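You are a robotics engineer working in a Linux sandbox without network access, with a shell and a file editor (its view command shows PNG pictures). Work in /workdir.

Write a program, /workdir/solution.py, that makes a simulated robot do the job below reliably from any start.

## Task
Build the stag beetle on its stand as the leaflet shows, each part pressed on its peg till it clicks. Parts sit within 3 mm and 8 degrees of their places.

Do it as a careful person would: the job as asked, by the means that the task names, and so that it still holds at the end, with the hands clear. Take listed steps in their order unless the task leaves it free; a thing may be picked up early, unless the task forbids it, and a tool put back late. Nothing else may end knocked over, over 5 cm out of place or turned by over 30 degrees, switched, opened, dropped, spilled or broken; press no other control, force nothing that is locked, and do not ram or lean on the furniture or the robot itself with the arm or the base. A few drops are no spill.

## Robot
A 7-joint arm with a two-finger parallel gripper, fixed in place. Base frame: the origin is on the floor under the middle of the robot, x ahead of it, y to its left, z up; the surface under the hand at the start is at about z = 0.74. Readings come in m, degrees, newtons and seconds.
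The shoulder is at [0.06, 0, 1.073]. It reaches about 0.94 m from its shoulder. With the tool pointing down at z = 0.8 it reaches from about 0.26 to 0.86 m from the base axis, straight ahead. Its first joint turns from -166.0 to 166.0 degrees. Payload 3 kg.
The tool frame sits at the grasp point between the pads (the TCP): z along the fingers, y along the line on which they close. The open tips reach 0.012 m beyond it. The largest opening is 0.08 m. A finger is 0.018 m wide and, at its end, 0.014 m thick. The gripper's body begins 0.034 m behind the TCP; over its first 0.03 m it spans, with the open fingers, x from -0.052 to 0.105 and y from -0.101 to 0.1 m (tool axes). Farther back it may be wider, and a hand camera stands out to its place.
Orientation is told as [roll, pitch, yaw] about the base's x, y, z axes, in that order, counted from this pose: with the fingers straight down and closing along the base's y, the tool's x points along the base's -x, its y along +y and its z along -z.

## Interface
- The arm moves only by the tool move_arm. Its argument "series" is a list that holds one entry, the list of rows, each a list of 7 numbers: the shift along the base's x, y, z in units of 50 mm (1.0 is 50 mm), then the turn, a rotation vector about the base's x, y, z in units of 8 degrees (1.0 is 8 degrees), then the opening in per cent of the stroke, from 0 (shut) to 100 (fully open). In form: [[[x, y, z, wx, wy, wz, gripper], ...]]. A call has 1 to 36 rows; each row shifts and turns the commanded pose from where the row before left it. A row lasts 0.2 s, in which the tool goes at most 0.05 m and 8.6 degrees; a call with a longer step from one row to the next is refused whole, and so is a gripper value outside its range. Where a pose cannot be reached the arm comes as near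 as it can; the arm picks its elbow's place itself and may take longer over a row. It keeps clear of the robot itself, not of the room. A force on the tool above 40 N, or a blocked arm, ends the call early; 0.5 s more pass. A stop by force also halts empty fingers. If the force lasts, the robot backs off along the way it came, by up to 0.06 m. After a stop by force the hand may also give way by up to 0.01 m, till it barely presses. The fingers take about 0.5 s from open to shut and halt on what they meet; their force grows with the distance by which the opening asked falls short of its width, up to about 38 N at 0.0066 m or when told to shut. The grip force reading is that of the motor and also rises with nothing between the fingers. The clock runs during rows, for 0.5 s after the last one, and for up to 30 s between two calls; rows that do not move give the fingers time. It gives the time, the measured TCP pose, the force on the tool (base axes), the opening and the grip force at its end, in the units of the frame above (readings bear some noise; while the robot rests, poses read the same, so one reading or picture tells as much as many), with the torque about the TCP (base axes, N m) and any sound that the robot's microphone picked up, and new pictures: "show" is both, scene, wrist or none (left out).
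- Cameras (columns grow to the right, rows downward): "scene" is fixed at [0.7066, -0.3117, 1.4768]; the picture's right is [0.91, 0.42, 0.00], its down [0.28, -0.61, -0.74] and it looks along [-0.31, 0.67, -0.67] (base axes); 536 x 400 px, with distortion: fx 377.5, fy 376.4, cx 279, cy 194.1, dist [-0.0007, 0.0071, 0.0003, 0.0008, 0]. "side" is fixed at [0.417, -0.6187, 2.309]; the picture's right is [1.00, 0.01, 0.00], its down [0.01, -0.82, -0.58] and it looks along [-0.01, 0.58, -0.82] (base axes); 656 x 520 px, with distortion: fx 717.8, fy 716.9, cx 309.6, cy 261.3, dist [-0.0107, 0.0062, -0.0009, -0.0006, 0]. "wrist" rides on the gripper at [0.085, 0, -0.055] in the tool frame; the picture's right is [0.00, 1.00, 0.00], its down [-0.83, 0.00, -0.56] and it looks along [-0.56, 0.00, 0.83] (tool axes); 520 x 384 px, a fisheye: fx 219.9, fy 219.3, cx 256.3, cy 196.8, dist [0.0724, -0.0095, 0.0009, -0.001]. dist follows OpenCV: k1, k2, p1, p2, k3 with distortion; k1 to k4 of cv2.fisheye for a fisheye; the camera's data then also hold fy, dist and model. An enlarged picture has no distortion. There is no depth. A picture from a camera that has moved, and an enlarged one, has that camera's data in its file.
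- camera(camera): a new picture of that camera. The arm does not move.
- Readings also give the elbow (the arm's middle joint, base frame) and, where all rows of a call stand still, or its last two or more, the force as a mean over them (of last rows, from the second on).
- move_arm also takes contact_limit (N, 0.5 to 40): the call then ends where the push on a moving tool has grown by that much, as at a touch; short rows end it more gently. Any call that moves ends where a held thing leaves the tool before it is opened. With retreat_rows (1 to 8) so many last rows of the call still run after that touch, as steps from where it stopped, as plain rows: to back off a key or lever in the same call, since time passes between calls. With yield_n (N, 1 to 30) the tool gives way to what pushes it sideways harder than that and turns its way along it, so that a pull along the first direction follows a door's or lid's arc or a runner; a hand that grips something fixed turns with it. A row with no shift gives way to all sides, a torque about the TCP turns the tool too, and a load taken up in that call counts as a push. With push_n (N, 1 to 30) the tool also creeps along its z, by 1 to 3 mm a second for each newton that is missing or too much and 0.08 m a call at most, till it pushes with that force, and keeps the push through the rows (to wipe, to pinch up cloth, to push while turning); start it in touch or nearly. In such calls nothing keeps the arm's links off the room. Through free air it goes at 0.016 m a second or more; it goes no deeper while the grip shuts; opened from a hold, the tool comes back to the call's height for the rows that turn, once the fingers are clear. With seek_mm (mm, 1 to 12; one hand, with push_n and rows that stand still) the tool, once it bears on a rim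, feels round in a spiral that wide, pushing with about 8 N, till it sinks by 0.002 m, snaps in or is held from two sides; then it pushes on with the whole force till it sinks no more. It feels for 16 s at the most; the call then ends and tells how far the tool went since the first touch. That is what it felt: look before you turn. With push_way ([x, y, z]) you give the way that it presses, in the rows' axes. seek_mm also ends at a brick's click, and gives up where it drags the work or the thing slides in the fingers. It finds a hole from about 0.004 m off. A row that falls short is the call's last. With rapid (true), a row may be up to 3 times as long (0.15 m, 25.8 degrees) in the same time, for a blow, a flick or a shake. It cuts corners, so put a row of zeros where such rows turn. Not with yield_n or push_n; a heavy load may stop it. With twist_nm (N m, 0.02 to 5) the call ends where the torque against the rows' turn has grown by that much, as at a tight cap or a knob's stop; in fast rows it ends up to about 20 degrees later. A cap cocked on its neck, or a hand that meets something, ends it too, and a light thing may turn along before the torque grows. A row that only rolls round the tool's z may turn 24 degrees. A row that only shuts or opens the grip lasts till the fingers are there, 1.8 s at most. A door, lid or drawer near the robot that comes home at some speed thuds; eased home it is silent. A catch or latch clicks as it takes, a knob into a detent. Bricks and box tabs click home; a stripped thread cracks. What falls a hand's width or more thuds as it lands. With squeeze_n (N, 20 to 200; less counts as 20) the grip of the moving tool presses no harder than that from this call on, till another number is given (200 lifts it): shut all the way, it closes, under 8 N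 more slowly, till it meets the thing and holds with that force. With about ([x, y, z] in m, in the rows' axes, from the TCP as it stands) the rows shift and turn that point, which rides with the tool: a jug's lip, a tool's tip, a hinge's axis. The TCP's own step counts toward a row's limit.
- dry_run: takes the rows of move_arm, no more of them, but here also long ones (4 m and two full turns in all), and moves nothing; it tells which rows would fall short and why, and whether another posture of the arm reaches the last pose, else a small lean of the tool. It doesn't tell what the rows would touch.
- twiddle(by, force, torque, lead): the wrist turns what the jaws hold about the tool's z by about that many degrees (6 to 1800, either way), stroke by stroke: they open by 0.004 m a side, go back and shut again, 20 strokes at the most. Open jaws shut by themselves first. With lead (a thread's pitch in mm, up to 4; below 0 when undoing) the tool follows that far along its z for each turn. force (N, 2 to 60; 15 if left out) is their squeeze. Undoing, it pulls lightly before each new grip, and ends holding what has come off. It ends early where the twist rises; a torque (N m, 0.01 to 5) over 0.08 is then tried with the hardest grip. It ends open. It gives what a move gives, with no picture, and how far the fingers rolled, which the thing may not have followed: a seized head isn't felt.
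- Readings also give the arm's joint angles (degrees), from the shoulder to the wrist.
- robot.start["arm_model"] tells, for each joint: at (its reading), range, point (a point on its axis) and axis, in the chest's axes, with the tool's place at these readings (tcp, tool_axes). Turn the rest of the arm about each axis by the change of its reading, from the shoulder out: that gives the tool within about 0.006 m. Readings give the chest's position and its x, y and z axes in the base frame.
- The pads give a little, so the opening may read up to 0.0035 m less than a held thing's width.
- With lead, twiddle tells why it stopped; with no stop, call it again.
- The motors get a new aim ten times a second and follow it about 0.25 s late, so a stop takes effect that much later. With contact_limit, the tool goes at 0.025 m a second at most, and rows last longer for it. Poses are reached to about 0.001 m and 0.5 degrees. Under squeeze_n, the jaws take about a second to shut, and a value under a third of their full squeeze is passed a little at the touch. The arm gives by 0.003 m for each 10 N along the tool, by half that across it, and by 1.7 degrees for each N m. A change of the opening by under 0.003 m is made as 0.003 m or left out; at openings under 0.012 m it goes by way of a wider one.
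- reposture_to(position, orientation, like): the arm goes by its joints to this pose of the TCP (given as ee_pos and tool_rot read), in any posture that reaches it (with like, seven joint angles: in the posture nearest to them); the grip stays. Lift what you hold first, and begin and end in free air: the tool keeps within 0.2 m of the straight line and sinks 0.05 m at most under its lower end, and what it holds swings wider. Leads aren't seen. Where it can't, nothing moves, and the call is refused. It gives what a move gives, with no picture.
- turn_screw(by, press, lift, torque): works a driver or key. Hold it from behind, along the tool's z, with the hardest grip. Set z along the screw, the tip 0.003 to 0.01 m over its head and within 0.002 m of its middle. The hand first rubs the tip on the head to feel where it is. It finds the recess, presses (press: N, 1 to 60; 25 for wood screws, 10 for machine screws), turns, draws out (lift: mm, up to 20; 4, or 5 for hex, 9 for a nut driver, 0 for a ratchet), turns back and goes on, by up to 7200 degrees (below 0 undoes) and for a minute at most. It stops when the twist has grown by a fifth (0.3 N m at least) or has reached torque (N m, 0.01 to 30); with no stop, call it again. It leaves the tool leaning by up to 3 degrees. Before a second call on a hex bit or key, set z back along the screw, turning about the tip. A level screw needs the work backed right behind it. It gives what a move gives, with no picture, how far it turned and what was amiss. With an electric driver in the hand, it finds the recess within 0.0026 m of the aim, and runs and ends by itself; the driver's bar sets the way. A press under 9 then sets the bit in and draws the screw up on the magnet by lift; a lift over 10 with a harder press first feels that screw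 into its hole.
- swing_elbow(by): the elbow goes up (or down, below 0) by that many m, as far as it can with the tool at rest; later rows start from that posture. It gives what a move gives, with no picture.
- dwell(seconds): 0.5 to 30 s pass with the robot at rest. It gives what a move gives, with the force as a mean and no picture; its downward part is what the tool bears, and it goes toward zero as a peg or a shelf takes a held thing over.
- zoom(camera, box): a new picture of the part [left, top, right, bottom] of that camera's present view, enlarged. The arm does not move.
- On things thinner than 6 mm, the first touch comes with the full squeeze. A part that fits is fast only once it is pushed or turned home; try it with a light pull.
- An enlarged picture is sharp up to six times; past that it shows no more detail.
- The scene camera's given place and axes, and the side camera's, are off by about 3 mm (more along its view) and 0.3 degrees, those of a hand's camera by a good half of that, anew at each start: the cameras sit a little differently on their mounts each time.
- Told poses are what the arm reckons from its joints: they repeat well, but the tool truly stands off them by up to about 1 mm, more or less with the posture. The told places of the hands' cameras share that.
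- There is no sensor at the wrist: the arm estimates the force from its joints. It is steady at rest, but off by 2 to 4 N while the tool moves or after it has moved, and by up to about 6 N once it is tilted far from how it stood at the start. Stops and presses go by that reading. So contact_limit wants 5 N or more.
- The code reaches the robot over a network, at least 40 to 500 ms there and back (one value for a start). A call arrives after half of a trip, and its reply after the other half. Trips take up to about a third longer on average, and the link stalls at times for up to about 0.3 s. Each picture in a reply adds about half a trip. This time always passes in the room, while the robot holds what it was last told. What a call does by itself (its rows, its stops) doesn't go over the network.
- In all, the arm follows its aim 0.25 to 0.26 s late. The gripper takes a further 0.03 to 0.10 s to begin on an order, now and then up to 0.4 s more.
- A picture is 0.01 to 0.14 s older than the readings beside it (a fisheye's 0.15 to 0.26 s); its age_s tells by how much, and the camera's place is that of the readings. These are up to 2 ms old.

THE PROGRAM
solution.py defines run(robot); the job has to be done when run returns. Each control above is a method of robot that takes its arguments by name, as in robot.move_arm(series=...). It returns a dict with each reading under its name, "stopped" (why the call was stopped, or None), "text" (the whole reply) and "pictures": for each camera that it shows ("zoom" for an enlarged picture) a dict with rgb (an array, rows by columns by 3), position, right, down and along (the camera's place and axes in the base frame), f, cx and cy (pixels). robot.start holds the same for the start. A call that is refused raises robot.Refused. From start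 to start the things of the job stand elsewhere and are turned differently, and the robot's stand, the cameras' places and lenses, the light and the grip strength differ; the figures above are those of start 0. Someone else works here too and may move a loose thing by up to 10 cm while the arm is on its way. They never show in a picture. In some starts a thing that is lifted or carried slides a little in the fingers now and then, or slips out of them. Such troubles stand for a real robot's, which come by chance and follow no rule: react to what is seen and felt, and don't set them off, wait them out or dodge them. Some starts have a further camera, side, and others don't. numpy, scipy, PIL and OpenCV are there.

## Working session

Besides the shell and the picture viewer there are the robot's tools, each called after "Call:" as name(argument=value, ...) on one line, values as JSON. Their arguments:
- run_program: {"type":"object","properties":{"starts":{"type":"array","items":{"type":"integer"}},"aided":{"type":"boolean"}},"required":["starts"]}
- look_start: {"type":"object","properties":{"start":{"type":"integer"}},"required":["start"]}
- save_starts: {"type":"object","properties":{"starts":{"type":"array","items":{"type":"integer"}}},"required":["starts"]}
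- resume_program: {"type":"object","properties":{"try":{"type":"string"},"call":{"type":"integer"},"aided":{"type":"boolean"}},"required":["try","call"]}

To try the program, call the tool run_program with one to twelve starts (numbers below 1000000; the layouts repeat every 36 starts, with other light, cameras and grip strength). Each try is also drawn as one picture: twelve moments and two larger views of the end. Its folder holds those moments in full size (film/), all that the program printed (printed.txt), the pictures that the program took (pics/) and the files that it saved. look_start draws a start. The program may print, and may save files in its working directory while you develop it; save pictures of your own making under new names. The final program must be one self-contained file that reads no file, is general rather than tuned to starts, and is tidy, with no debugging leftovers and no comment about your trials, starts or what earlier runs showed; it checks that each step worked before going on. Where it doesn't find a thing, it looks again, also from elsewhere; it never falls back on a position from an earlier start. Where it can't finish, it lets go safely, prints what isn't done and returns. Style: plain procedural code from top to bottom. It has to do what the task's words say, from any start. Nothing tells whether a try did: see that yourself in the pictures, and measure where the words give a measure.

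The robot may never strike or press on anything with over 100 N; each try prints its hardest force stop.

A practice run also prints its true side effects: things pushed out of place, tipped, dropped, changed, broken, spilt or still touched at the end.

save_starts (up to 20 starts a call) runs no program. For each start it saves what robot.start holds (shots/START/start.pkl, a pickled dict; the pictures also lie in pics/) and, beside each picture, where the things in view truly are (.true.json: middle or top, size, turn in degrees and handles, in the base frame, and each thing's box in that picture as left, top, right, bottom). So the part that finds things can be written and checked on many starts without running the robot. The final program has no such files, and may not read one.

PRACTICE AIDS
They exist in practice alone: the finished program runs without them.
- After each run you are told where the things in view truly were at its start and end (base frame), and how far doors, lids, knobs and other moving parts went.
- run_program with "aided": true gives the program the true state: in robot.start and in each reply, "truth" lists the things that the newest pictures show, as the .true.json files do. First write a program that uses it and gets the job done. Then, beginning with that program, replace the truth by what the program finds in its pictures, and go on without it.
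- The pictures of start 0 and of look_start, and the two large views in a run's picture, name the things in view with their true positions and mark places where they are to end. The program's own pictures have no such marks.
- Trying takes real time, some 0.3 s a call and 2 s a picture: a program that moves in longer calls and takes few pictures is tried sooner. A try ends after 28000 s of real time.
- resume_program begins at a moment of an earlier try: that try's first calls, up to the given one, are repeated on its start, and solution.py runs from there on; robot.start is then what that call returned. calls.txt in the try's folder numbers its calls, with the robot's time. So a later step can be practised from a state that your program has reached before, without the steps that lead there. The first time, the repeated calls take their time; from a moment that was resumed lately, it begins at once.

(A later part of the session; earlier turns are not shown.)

```bash
cd /workdir && cat src/h_build.py
```

```text
# ---------------------------------------------------------------- looking closely

def around(job, name, T):
    """The other things near enough to hide a thing or to show behind it."""
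    middle = apply(T, middle_of(name))
    return [(other, U) for other, U in job["poses"].items() if other != name and other not in job["lost"]
            and np.linalg.norm(apply(U, middle_of(other)) - middle) < radius_of(name) + radius_of(other) + 30]


def refit(views, name, T, others, pivot, spread, search=None, coarse=1):
    """Fits a pose by shifts along and turns about the pivot's axes, each about its spread."""
    scale = views[-1]["f"] / np.linalg.norm((pivot - views[-1]["pose"])[:3, 3])

    def moved(x):
        return pivot @ twist(x[:3], x[3:]) @ inverse(pivot) @ T

    return moved(align(lambda x: [(v, name, moved(x), [*others, *v["fingers"]]) for v in views], spread,
                       [max(2, round(coarse * mm * scale)) for mm in (1.4, 1.0, 0.7, 0.5, 0.5)], search))


def shows(view, name, T, others, least=0.52):
    """Whether a close picture shows the thing at this pose. Gloss may hide its colours."""
    scene = [*others, *view["fingers"]]
    return edge_share(view, name, T, scene)[0] > least or agreement(view, name, T, scene) > 0.38


def look_over(job, point, sought=None):
    """Brings the poses of the things around a point up to date, and looks there for those that are missing."""
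    point = np.r_[point[:2], job["mat"][2, 3] + 10]
    view = look_at(job, point, 150, 275)
    if not view:
        return
    for name, T in list(job["poses"].items()):
        shown = in_picture(view, project(view, apply(T, SURFACES[name][::20]))).mean()
        if name not in job["lost"] and shown > (0.55 if name == "stand" else 0.9):
            others = around(job, name, T)
            scene, T = others + view["fingers"], settle([view], name, T, others, 5)
            if agreement(view, name, T, scene) > 0.45:
                job["poses"][name] = T
            elif edge_share(view, name, T, scene)[1] > 0.6 * edge_share(view, name, T)[1]:
                job["lost"].add(name)
    known = {name: T for name, T in job["poses"].items() if name not in job["lost"]}
    unseen = [name for name in ORDER if name not in [*job["poses"], *job["fitted"], job["held"]]]
    job["poses"].update(recognise([view], job["mat"], unseen, known))
    if "stand" in job["lost"]:
        for T in recognise([view], job["mat"], ["stand"], known).values():
            job["poses"]["stand"] = T
            job["lost"].discard("stand")
    missing = [name for name in ORDER if name in job["lost"] and name != sought
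               and np.linalg.norm(apply(job["poses"][name], middle_of(name)) - point) < 150]
    if sought in ORDER and not is_known(job, sought):
        missing.insert(0, sought)
    views, above = [view], job["aim"]
    for shift in ((0, 120, 0), (75, 0, 0), (0, -120, 0), (-60, 0, 0)) if missing else ():
        if len(views) < 4 and travel(job, pose(*pose(yaw=yaw_of(above @ DOWN))[:3, :3] @ shift) @ above):
            views.append(photograph(job, disc(point, 140)))
    for name in missing:
        job["guesses"].setdefault(name, []).append(seek(job, name, views, point))
        accept_guess(job, name, 0.42)


def is_known(job, name):
    return name in job["poses"] and name not in job["lost"]


def accept_guess(job, name, least):
    """Takes the best of the guesses at a missing part's pose for true, if its score is high enough."""
    score, T = max(job["guesses"].get(name, [(0, None)]), key=lambda guess: guess[0])
    if score > least:
        job["poses"][name] = T
        job["lost"].discard(name)
        del job["guesses"][name]


def find(job, name):
    """Makes sure that the thing's pose is known, searching from where it was last seen outwards."""
    last = apply(job["poses"][name], middle_of(name)) if name in job["poses"] else job["tool"][:3, 3]
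    places = apply(job["mat"], [*product(range(-425, 426, 170), (-80, 80), [0]),
                                *product((-470, -300, 300, 470), [190], [0])])
    places = [last] * (name in job["poses"]) + sorted(places, key=lambda p: np.linalg.norm(p - last))
    for k, point in enumerate(places):
        if is_known(job, name):
            break
        look_over(job, point, name)
        accept_guess(job, name, 0.42 if k < 2 else 0.34 if k < len(places) - 1 else 0.27)
    return is_known(job, name)


def lies_flat(job, name):
    return tilt_of(job["poses"][name]) < 1 and abs(job["poses"][name][2, 3] - job["mat"][2, 3]) < 4


# ---------------------------------------------------------------- handling things on the table

def close_in(job, name, grip):
    """Comes down to just above a grip or a touch, and measures the thing's pose on the way."""
    straighten_arm(job)
    views, points = [], obstacles(job, [name])
    for height, search in ((55, (7, 7, 0, 0, 0, 7)), (16, None)):
        T = job["poses"][name]
        target = T @ grip["pose"]
        if not (move(job, [backed(target, height)], rest=2, contact_limit=8) if views
                else travel(job, backed(target, height), grip["opening"], rest=4)):
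            return False
        views.append(photograph(job, near(apply(T, SURFACES[name]), target[:3, 3], 70)))
        others, middle = around(job, name, T), pose(*apply(T, middle_of(name)))
        if lies_flat(job, name):
            level = job["mat"][2, 3]
            if not search:
                job["levels"].append(refit(views, name, T, others, middle, (3, 3, 1, 0.02, 0.02, 3))[2, 3])
                job["mat"][2, 3] = np.median(job["levels"] + [level])
                level = job["mat"][2, 3] + np.clip(0.6 * (job["levels"][-1] - job["mat"][2, 3]), -0.5, 0.5)
            T = pose(*T[:2, 3], level, yaw_of(T))
            T = refit(views[-1:], name, T, others, middle, (3, 3, 0.01, 0.01, 0.01, 3), search)
        else:
            T = refit(views, name, T, others, middle, (2, 2, 0.4, 1, 1, 2), search and (4, 4, 0, 0, 0, 4))
        if not shows(views[-1], name, T, others, 0.52 if search or lies_flat(job, name) else 0.35):
            job["lost"].add(name)
            job["refuted"].append((name, job["poses"][name]))
            return False
        job["poses"][name] = readable(views, name, T, 0.33)
        if job["poses"][name] is not T or not has_room(job, T @ grip["pose"], grip["width"], grip["opening"], points):
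            return False
    return True


def rise(job, height=50, opening=None):
    """Opens the fingers as told, or less if their backs meet something, and goes straight up, slowly at first."""
    if opening is not None:
        move(job, [], opening, rest=1)
        if job["width"] < job["opening"] - 1:
            move(job, [], min(job["width"] - 2, job["opening"] - 3), rest=1)
    return move(job, [backed(job["aim"], distance) for distance in (3, 7, 13, height)])


def back_off(job, name, grip):
    """Leaves a thing after a grip or a touch went wrong, and looks over its surroundings."""
    rise(job, opening=max(grip["opening"], job["width"]))
    if name not in job["lost"]:
        job["failed"].append(grip["key"])
    look_over(job, apply(job["poses"][name], middle_of(name)))


def width_fits(job, grip):
    return abs(job["width"] + 1 - grip["width"]) < 2.5 + 0.12 * grip["width"]


def take_hold(job, name, grip):
    """Shuts the fingers on a thing. Tells whether they hold it."""
    if close_in(job, name, grip):
        target = job["poses"][name] @ grip["pose"]
        aim = led(job, target)
        move(job, [backed(aim, 13), aim], step=4, rest=1, contact_limit=8)
        if job["tool"][2, 3] - target[2, 3] < 2.2:
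            move(job, [], 0, rest=1)
            if width_fits(job, grip):
                return True
    back_off(job, name, grip)
    return False


def still_held(job):
    """Tells whether the fingers still hold the part; if not, notes that it has to be sought a little way back."""
    if job["held"] and job["width"] < 1.5:
        T = job["tool"] @ job["in hand"]
        back = (job["source"] - T)[:2, 3]
        place = T[:2, 3] + back * min(50 / (np.linalg.norm(back) + 1), 1)
        job["poses"][job["held"]] = pose(*place, job["mat"][2, 3], yaw_of(T))
        job["lost"].add(job["held"])
        job["held"] = None
    return job["held"] is not None


def pick_up(job, name, grip):
    if not take_hold(job, name, grip):
        return False
    job["held"], job["grip"], job["source"] = name, grip, job["poses"].pop(name)
    job["in hand"] = inverse(job["tool"]) @ job["source"]
    move(job, [raised(job["aim"], 12)], step=6)
    return still_held(job)


def lay_down(job, spot):
    """Lets the held part go just over the mat at this pose."""
    name, grip = job["held"], job["grip"]
    target = spot @ grip["pose"]
    lowest = apply(target @ job["in hand"], SURFACES[name])[:, 2].min() - job["mat"][2, 3]
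    if travel(job, raised(target, 18 - min(lowest, 0))):
        if move(job, [raised(target, 6)], contact_limit=6):
            move(job, [led(job, raised(target, 0.5))], step=2, rest=1, contact_limit=6)
        if still_held(job):
            job["poses"][name], job["held"] = raised(spot, -lowest * (tilt_of(spot) > 1)), None
            if not (lies_flat(job, name) and width_fits(job, grip)) or tilt_of(job["in hand"] @ grip["pose"]) > 12:
                job["lost"].add(name)
            rise(job, opening=grip["opening"])
            if tilt_of(target @ DOWN) > 52:
                travel(job, fingers_down(job["aim"]), 80)
    still_held(job)


def drag(job, name, touch, shifts):
    """Draws a part along the mat under the shut fingertips."""
    if close_in(job, name, touch):
        target = job["poses"][name] @ touch["pose"]
        aim = led(job, target)
        move(job, [raised(aim, 13), raised(aim, 1)], step=4, contact_limit=8)
        if job["tool"][2, 3] - target[2, 3] < 4:
            move(job, [raised(aim, -2.5)], step=1, rest=1)
            move(job, [pose(*shift) @ job["aim"] for shift in shifts], step=5, rest=2, contact_limit=18)
            job["poses"][name] = pose(*(job["tool"] - target)[:2, 3]) @ job["poses"][name]
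            job["failed"].append(touch["key"])
            if not lies_flat(job, name):
                job["lost"].add(name)
            rise(job)
            return
    back_off(job, name, touch)


def relocate(job, name, next_grips):
    """Takes a part to, or towards, where one of the next grips will work. Tells whether there was a way to try."""
    T, points = job["poses"][name], obstacles(job, [name])
    later = np.vstack([points, beetle_points(job, name)])
    grip = lifting_grip(job, name, T, all_grips(name), points)
    flat = kind_of(name) in ("wing", "wing case")
    plan = free_drag(job, name, T, next_grips, later, 400 if flat else 100) if flat or not grip else None
    spot = free_spot(job, name, T, grip, next_grips, later) if grip and not plan else None
    if spot is not None:
        if pick_up(job, name, grip):
            lay_down(job, spot)
        return True
    plan = plan or free_drag(job, name, T, *((next_grips, later) if grip else (all_grips(name), points)))
    if plan:
        drag(job, name, *plan)
    return bool(plan)


def set_upright(job, name):
    """Takes up a part that has fallen awry, turns it and lets it go over free mat; or drags it to where it can.

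    Tells whether there was a way to try.
    """
    T, points = job["poses"][name], obstacles(job, [name])
    grips = releases(job, name, loose_grips(job, name, T))
    easy = [g for g in grips if g["cost"] < min(g["cost"] for g in grips) + 25]
    for choice in (easy, grips):
        for _ in range(5):
            grip = lifting_grip(job, name, T, choice, points)
            if not grip:
                break
            hand, wide = T @ grip["pose"] @ DOWN, {**grip, "pose": grip["settled"], "opening": letting_go(grip)}
            release = pose(*hand[:2, 3], job["mat"][2, 3], yaw_of(hand)) @ grip["release"]
            spot = free_spot(job, name, release, wide, [wide], points)
            if spot is not None:
                if pick_up(job, name, grip):
                    job["grip"], job["in hand"] = wide, job["in hand"] @ grip["pose"] @ inverse(grip["settled"])
                    job["failed"].append(grip["key"])
                    lay_down(job, spot)
                return True
            choice = [g for g in choice if g is not grip]
        plan = free_drag(job, name, T, choice, points)
        if plan:
            drag(job, name, *plan)
            return True
    return False


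def loosen(job, name):
    """Shifts a part for which there is no other way, and has it sought anew. Tells whether it could be reached."""
    plan = forced_drag(job, name, job["poses"][name])
    if plan:
        drag(job, name, *plan)
    job["lost"].add(name)
    job["failed"].append((name,))
    return bool(plan)


def slide_stand(job, distance):
    """Pulls the stand away from the wall by the name plate's peg, or pushes it back, if the way is free."""
    stand, points = job["poses"]["stand"], obstacles(job, ["stand"])
    path = [pose(*-d * job["mat"][:3, 1]) @ stand for d in np.linspace(0, distance, 7)[1:]]
    tree = KDTree(near(points, stand[:3, 3], 300))
    body = np.vstack([SURFACES["stand"], SURFACES["bare stand"]])[::3]
    if any(tree.query(apply(T, body), distance_upper_bound=4)[0].min() < 4 for T in path):
        return
    grip = best_grip(job, "stand", stand, grips_of("stand", STAND_GRIPS), points, path[1::2])
    if grip and take_hold(job, "stand", grip):
        before = job["tool"]
        move(job, [path[-1] @ inverse(stand) @ job["aim"]], step=4, rest=2, contact_limit=18)
        job["poses"]["stand"] = pose(*(job["tool"] - before)[:2, 3]) @ job["poses"]["stand"]
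        job["pulled"] += (before - job["tool"])[:3, 3] @ job["mat"][:3, 1]
        rise(job, opening=grip["opening"])


def make_room(job):
    """Keeps the stand far enough from the leaflet for the hand, and in the end within 40 mm of where it was."""
    waiting = [name for name in ORDER[4:10] + ["head"] if name not in job["fitted"]]
    if not waiting and job["pulled"] > 42 and "name plate" not in job["fitted"]:
        slide_stand(job, 36 - job["pulled"])
    for distance in range(0, 71 - int(job["pulled"]), 10):
        stand = pose(*-distance * job["mat"][:3, 1]) @ job["poses"]["stand"]
        if all(any(g["cost"] < (20 if distance else 26) for g in placing_grips(job, name, stand, job["room"]))
               for name in waiting):
            if distance:
                slide_stand(job, distance)
            break


def clear_way(job, name):
    """Moves one of the parts that this part would shut in from its place. Tells whether it tried to."""
    stand = job["poses"]["stand"]
    placed = apply(stand @ SEATS[name], SURFACES[name])
    tree, reach = KDTree(placed[:, :2]), ORDER.index(name) + 1
    for other in [part for part in ORDER[reach:] if part in job["poses"] and part not in job["lost"]]:
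        T = job["poses"][other]
        if tree.query(apply(T, SURFACES[other][::10])[:, :2])[0].min() < 110:
            later = np.vstack([obstacles(job, [name, other] + ORDER[reach:ORDER.index(other)]), placed])
            if not lifting_grip(job, other, T, all_grips(other), later):
                if relocate(job, other, placing_grips(job, other, stand, job["room"]) or all_grips(other)):
                    return True
    return False


# ---------------------------------------------------------------- fitting parts

# Where to feel for a peg after each miss, ahead of and beside the place that the pictures give.
FEELING = [(0, 0), (0, 0), (1.5, 0), (-1.5, 0), (0, 0), (0, 1.5), (0, -1.5)]


def measure_hold(job, name, view, swing):
    """Fits the held part's pose, which may have slid or turned between the pads. Tells how well it fits."""
    held, pads = job["tool"] @ job["in hand"], job["tool"] @ pose(z=6)
    behind = [("stand", job["poses"]["stand"])]

    def fitted(x, z, pitch, spread, search=None):
        start = pads @ twist((x, 0, z), (0, pitch, 0)) @ inverse(pads) @ held
        T = refit([view], name, start, behind, pads, spread, search)
        slide = inverse(pads) @ T @ inverse(held) @ pads
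        doubt = 0.04 * max(slide[2, 3], -2 * slide[2, 3]) + 0.008 * abs(rotation_of(slide)[1])
        return edge_share(view, name, T, behind + view["fingers"])[0] - (0.04 + doubt) * (spread[0] > 1), T

    fits = [fitted(0, 0, 0, (1, 1, 0.02, 0.1, 0.1 + swing / 3, 2), (2, 1.5, 0, 0, swing, 2))]
    if fits[0][0] < 0.8:
        fits += [fitted(x, z, pitch, (4, 1, z + 0.02, 1, 10, 2))
                 for x, z, pitch in product((-4, 0, 4), (0, 3), (-8, 0, 8))]
        fits += [fitted(0, 0, 0, (4, 1, z + 0.02, 1, 10, 2), (7, 1, 2 * z, 0, 20, 2)) for z in (0, 3)]
    share, held = max(fits, key=lambda fit: fit[0])
    job["in hand"] = inverse(job["tool"]) @ held
    view["fingers"].append((name, held))
    return share


def sight(job, name, radius, swing=0.0):
    """A picture from which it is measured how the part lies in the hand and where the stand is, or None."""
    stand, held = job["poses"]["stand"], job["tool"] @ job["in hand"]
    seat = stand @ SEATS[name]
    view = photograph(job, np.vstack([disc(apply(held, (0, 0, 8)), radius), disc(seat[:3, 3], radius)]))
    share = measure_hold(job, name, view, swing)
    stand = refit([view], "stand", stand, [], seat, (2, 2, 0.01, 0.01, 0.01, 1),
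                  np.multiply((6, 6, 0, 0, 0, 3), 1 if radius > 50 else 0.3).tolist())
    if edge_share(view, "stand", stand, view["fingers"])[0] < 0.35:
        job["lost"].add("stand")
        return None
    job["poses"]["stand"] = pose(*stand[:2, 3], job["poses"]["stand"][2, 3], yaw_of(stand))
    held, half = job["tool"] @ job["in hand"], pose(yaw=180)
    if readable([view], name, held, 0.33) is not held:
        job["source"], job["in hand"] = job["source"] @ half, job["in hand"] @ half
        job["grip"] = {**job["grip"], "pose": half @ job["grip"]["pose"]}
        return None
    return view if share > 0.35 and width_fits(job, job["grip"]) else None


def level_stand(job, name, views):
    """Measures the stand's height from two pictures, and goes by the middle one of all such measurements."""
    stand = job["poses"]["stand"]
    seat = stand @ SEATS[name]
    job["stand levels"].append(refit(views, "stand", stand, [], seat, (2, 2, 1, 0.01, 0.01, 1))[2, 3])
    stand = pose(*stand[:2, 3], np.median(job["stand levels"]), yaw_of(stand))
    job["poses"]["stand"] = refit(views, "stand", stand, [], seat, (2, 2, 0.01, 0.01, 0.01, 1))


def off_seat(job, name):
    """The held part's pose as seen from its seat."""
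    return inverse(job["poses"]["stand"] @ SEATS[name]) @ job["tool"] @ job["in hand"]


def seated_tool(job, name):
    return job["poses"]["stand"] @ SEATS[name] @ inverse(job["in hand"])


def wiggle_down(job, target, clear, top):
    """Lines the part up at a clear height and goes down in small circles, so that the peg's top finds the hole."""
    for height in (clear + 1, clear, clear - 0.3):
        move(job, [led(job, raised(target, height))], step=2, rest=2, contact_limit=6)
        if height == clear and np.hypot(*(job["tool"] - target)[:2, 3]) < 0.5:
            break
    aim = led(job, target)
    circles = [pose(1.1 * np.cos(1.25 * k), 1.1 * np.sin(1.25 * k), z) @ aim
               for k, z in enumerate(np.linspace(clear - 1, top - 4, 24 if clear < top + 2 else 31))]
    move(job, [*circles, raised(aim, top - 4.7)], step=1.8, rest=3, contact_limit=12)


def press(job, seated):
    """Pushes straight down beyond a tool pose, harder each time and giving way sideways, till there is a click."""
    unloaded, aim = job["force"] * (1, 1, 0), led(job, seated)
    for depth in np.arange(2, 22, 2.5):
        if not move(job, [raised(aim, -depth)], step=1.5, rest=3, contact_limit=30):
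            break
        push = job["force"] - unloaded
        if job["clicked"] or push[2] > 31:
            break
        aim = pose(*0.15 * push[:2]) @ aim
    move(job, [raised(job["tool"], -0.5)], rest=1)


def lower_onto_peg(job, name):
    """Carries the held part to its peg and lowers it, pressing if the grip allows. Tells whether it's on the peg."""
    top = 6.5 if name == "name plate" else 8 if name in MIDDLE_PARTS else 9
    clear, swing = 12.7 if name in BODY_PEGS else top + 1.5, 12 if kind_of(name) == "wing" else 0
    for attempt in range(4):
        target = seated_tool(job, name)
        if not (move(job, [raised(job["aim"], 14), raised(target, 45)], rest=4) if attempt
                else travel(job, raised(target, 45), rest=4)):
            return False
        above = sight(job, name, 55, swing if attempt else 0)
        target = seated_tool(job, name)
        if (not above or tilt_of(job["in hand"] @ job["grip"]["pose"]) > 9 + swing / 2
                or not has_room(job, raised(target, 6), job["width"], job["width"], obstacles(job))
                or not move(job, [raised(target, clear + 2.5)], rest=2, contact_limit=8)):
            return False
        close = sight(job, name, 36)
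        if not close:
            return False
        level_stand(job, name, [above, close])
        aside = pose(yaw=yaw_of(target @ DOWN))[:3, :2] @ FEELING[job["misses"] % len(FEELING)]
        wiggle_down(job, pose(*aside) @ seated_tool(job, name), clear, top)
        if not still_held(job):
            return False
        seen = sight(job, name, 45, swing)
        off = off_seat(job, name)
        if seen and np.hypot(*off[:2, 3]) < 3 and off[2, 3] < top + 0.5 and tilt_of(off) < 6:
            if kind_of(name) not in LET_GO:
                press(job, raised(job["tool"], -off[2, 3]))
            if job["clicked"] or off_seat(job, name)[2, 3] < top - 3.2 + 0.4 * min(job["misses"], 3):
                return True
        job["misses"] += 1
    return False


def set_in_place(job, name):
    """Puts the held part on its peg and lets go of it."""
    job["clicked"] = False
    if lower_onto_peg(job, name) or job["clicked"]:
        lower = LET_GO.get(kind_of(name), np.inf) - off_seat(job, name)[2, 3]
        if lower < 0:
            move(job, [raised(job["aim"], lower)], step=1, rest=1, contact_limit=6)
        width, points = job["grip"]["width"], obstacles(job)
        play = next((d for d in (9, 7, 5.5) if has_room(job, raised(job["tool"], -2), width, width + d + 2, points)), 4)
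        job["held"], job["on peg"] = None, name
        job["poses"][name] = job["poses"]["stand"] @ SEATS[name]
        rise(job, 32, width + play)


def seen_on_peg(job, name):
    """Tells whether a picture from where the hand is shows the part on its peg."""
    stand = job["poses"]["stand"]
    seat = stand @ SEATS[name]
    view = photograph(job, disc(apply(seat, (0, 0, 8)), 50))
    stand = refit([view], "stand", stand, [(name, seat)], seat, (2, 2, 0.01, 0.01, 0.01, 1), (4, 4, 0, 0, 0, 2))
    if edge_share(view, "stand", stand, [(name, seat), *view["fingers"]])[0] > 0.4:
        job["poses"]["stand"] = pose(*stand[:2, 3], job["poses"]["stand"][2, 3], yaw_of(stand))
    seat, tilt = job["poses"]["stand"] @ SEATS[name], 0.1 if job["clicked"] else 5
    scene = [("stand", job["poses"]["stand"])]
    T = refit([view], name, seat, scene, seat, (1, 1, 0.2 * tilt, tilt, tilt, 1), (1, 1, 0.3 * tilt, tilt, tilt, 1))
    job["poses"][name] = seat
    return shows(view, name, T, scene)


def press_with_fingertips(job, name):
    """Presses a part that sits loosely on its peg home."""
    seat, yaw = job["poses"][name], yaw_of(job["aim"] @ DOWN)
    touches = [{**t, "cost": t["cost"] + abs(wrap(yaw_of(seat @ t["pose"] @ DOWN) - yaw)) / 15}
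               for t in touches_of(name, seat, firm_spots(name, seat)[:1], yaw_of(seat))]
    touch = best_grip(job, name, seat, touches, obstacles(job, [name]))
    if touch:
        target = seat @ touch["pose"]
        job["failed"].append(touch["key"])
        if travel(job, raised(target, 24), 0, rest=1):
            move(job, [raised(target, 9)], rest=2, contact_limit=8)
            press(job, target)
            rise(job, 32)


def fasten(job, name):
    """Counts the part on its peg as fitted if it has clicked, and else presses it or finds that it isn't there."""
    there = seen_on_peg(job, name)
    if not there:
        move(job, [], 0, rest=1)
    if not there and job["width"] > 1.5:
        job["held"], job["on peg"] = name, None
        del job["poses"][name]
    elif not job["clicked"] and (there or job["misses"] % 2 == 0):
        press_with_fingertips(job, name)
        job["misses"] += not job["clicked"]
    elif not job["clicked"]:
        job["on peg"] = None
        job["lost"].add(name)
    if job["clicked"] and job["on peg"]:
        job["on peg"] = None
        del job["poses"][name]
        job["fitted"].append(name)
        shape_stand(job["fitted"])


def put_back(job):
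    """Empties the hand: where the part came from, else on free mat, else on whatever is below."""
    if still_held(job):
        rise(job, 25)
        lay_down(job, job["source"])
    if still_held(job):
        spot = free_spot(job, job["held"], job["source"], job["grip"], [job["grip"]], obstacles(job))
        if spot is not None:
            lay_down(job, spot)
    if still_held(job):
        name, T = job["held"], job["tool"] @ job["in hand"]
        height = apply(T, SURFACES[name])[:, 2].min() - job["mat"][2, 3]
        move(job, [raised(job["aim"], 1 - height)], step=5, contact_limit=6)
        job["poses"][name], job["held"] = raised(T, -height), None
        job["lost"].add(name)
        rise(job, opening=letting_go(job["grip"]))


def work_on(job, name):
    """Takes the next step towards fitting a part. Tells whether there was one."""
    if job["on peg"]:
        fasten(job, name)
        return True
    if not (find(job, "stand") and find(job, name)):
        return False
    for part in [part for part in ORDER if is_known(job, part) and not lies_flat(job, part)]:
        if set_upright(job, part):
            put_back(job)
            return find(job, part) or part != name
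    if not lies_flat(job, name):
        loosen(job, name)
        return True
    make_room(job)
    if job["lost"] & {"stand", name} or clear_way(job, name):
        return True
    points = obstacles(job, [name])
    grips = placing_grips(job, name, job["poses"]["stand"], points)
    grip = lifting_grip(job, name, job["poses"][name], grips, points)
    if not grip:
        return bool(grips) and (relocate(job, name, grips) or loosen(job, name))
    if pick_up(job, name, grip):
        set_in_place(job, name)
    return True


def withdraw(job):
    """Takes the open hand up and away from the beetle."""
    rise(job, 40)
    travel(job, home_pose(job), 80)


def run(robot):
    job = begin(robot)
    try:
        if survey(job) or survey(job):
            for name in ORDER:
                find(job, name)
            for name in ORDER:
                job["misses"] = 0
                for _ in range(30):
                    if name in job["fitted"] or not work_on(job, name):
                        break
                    put_back(job)
                if name not in job["fitted"]:
                    break
        withdraw(job)
    except robot.Refused as refusal:
        print("The robot refused a call:", refusal)
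    left = [name for name in ORDER if name not in job["fitted"]]
    print("Not fitted: " + ", ".join(left) if left else "The beetle is built.")
```

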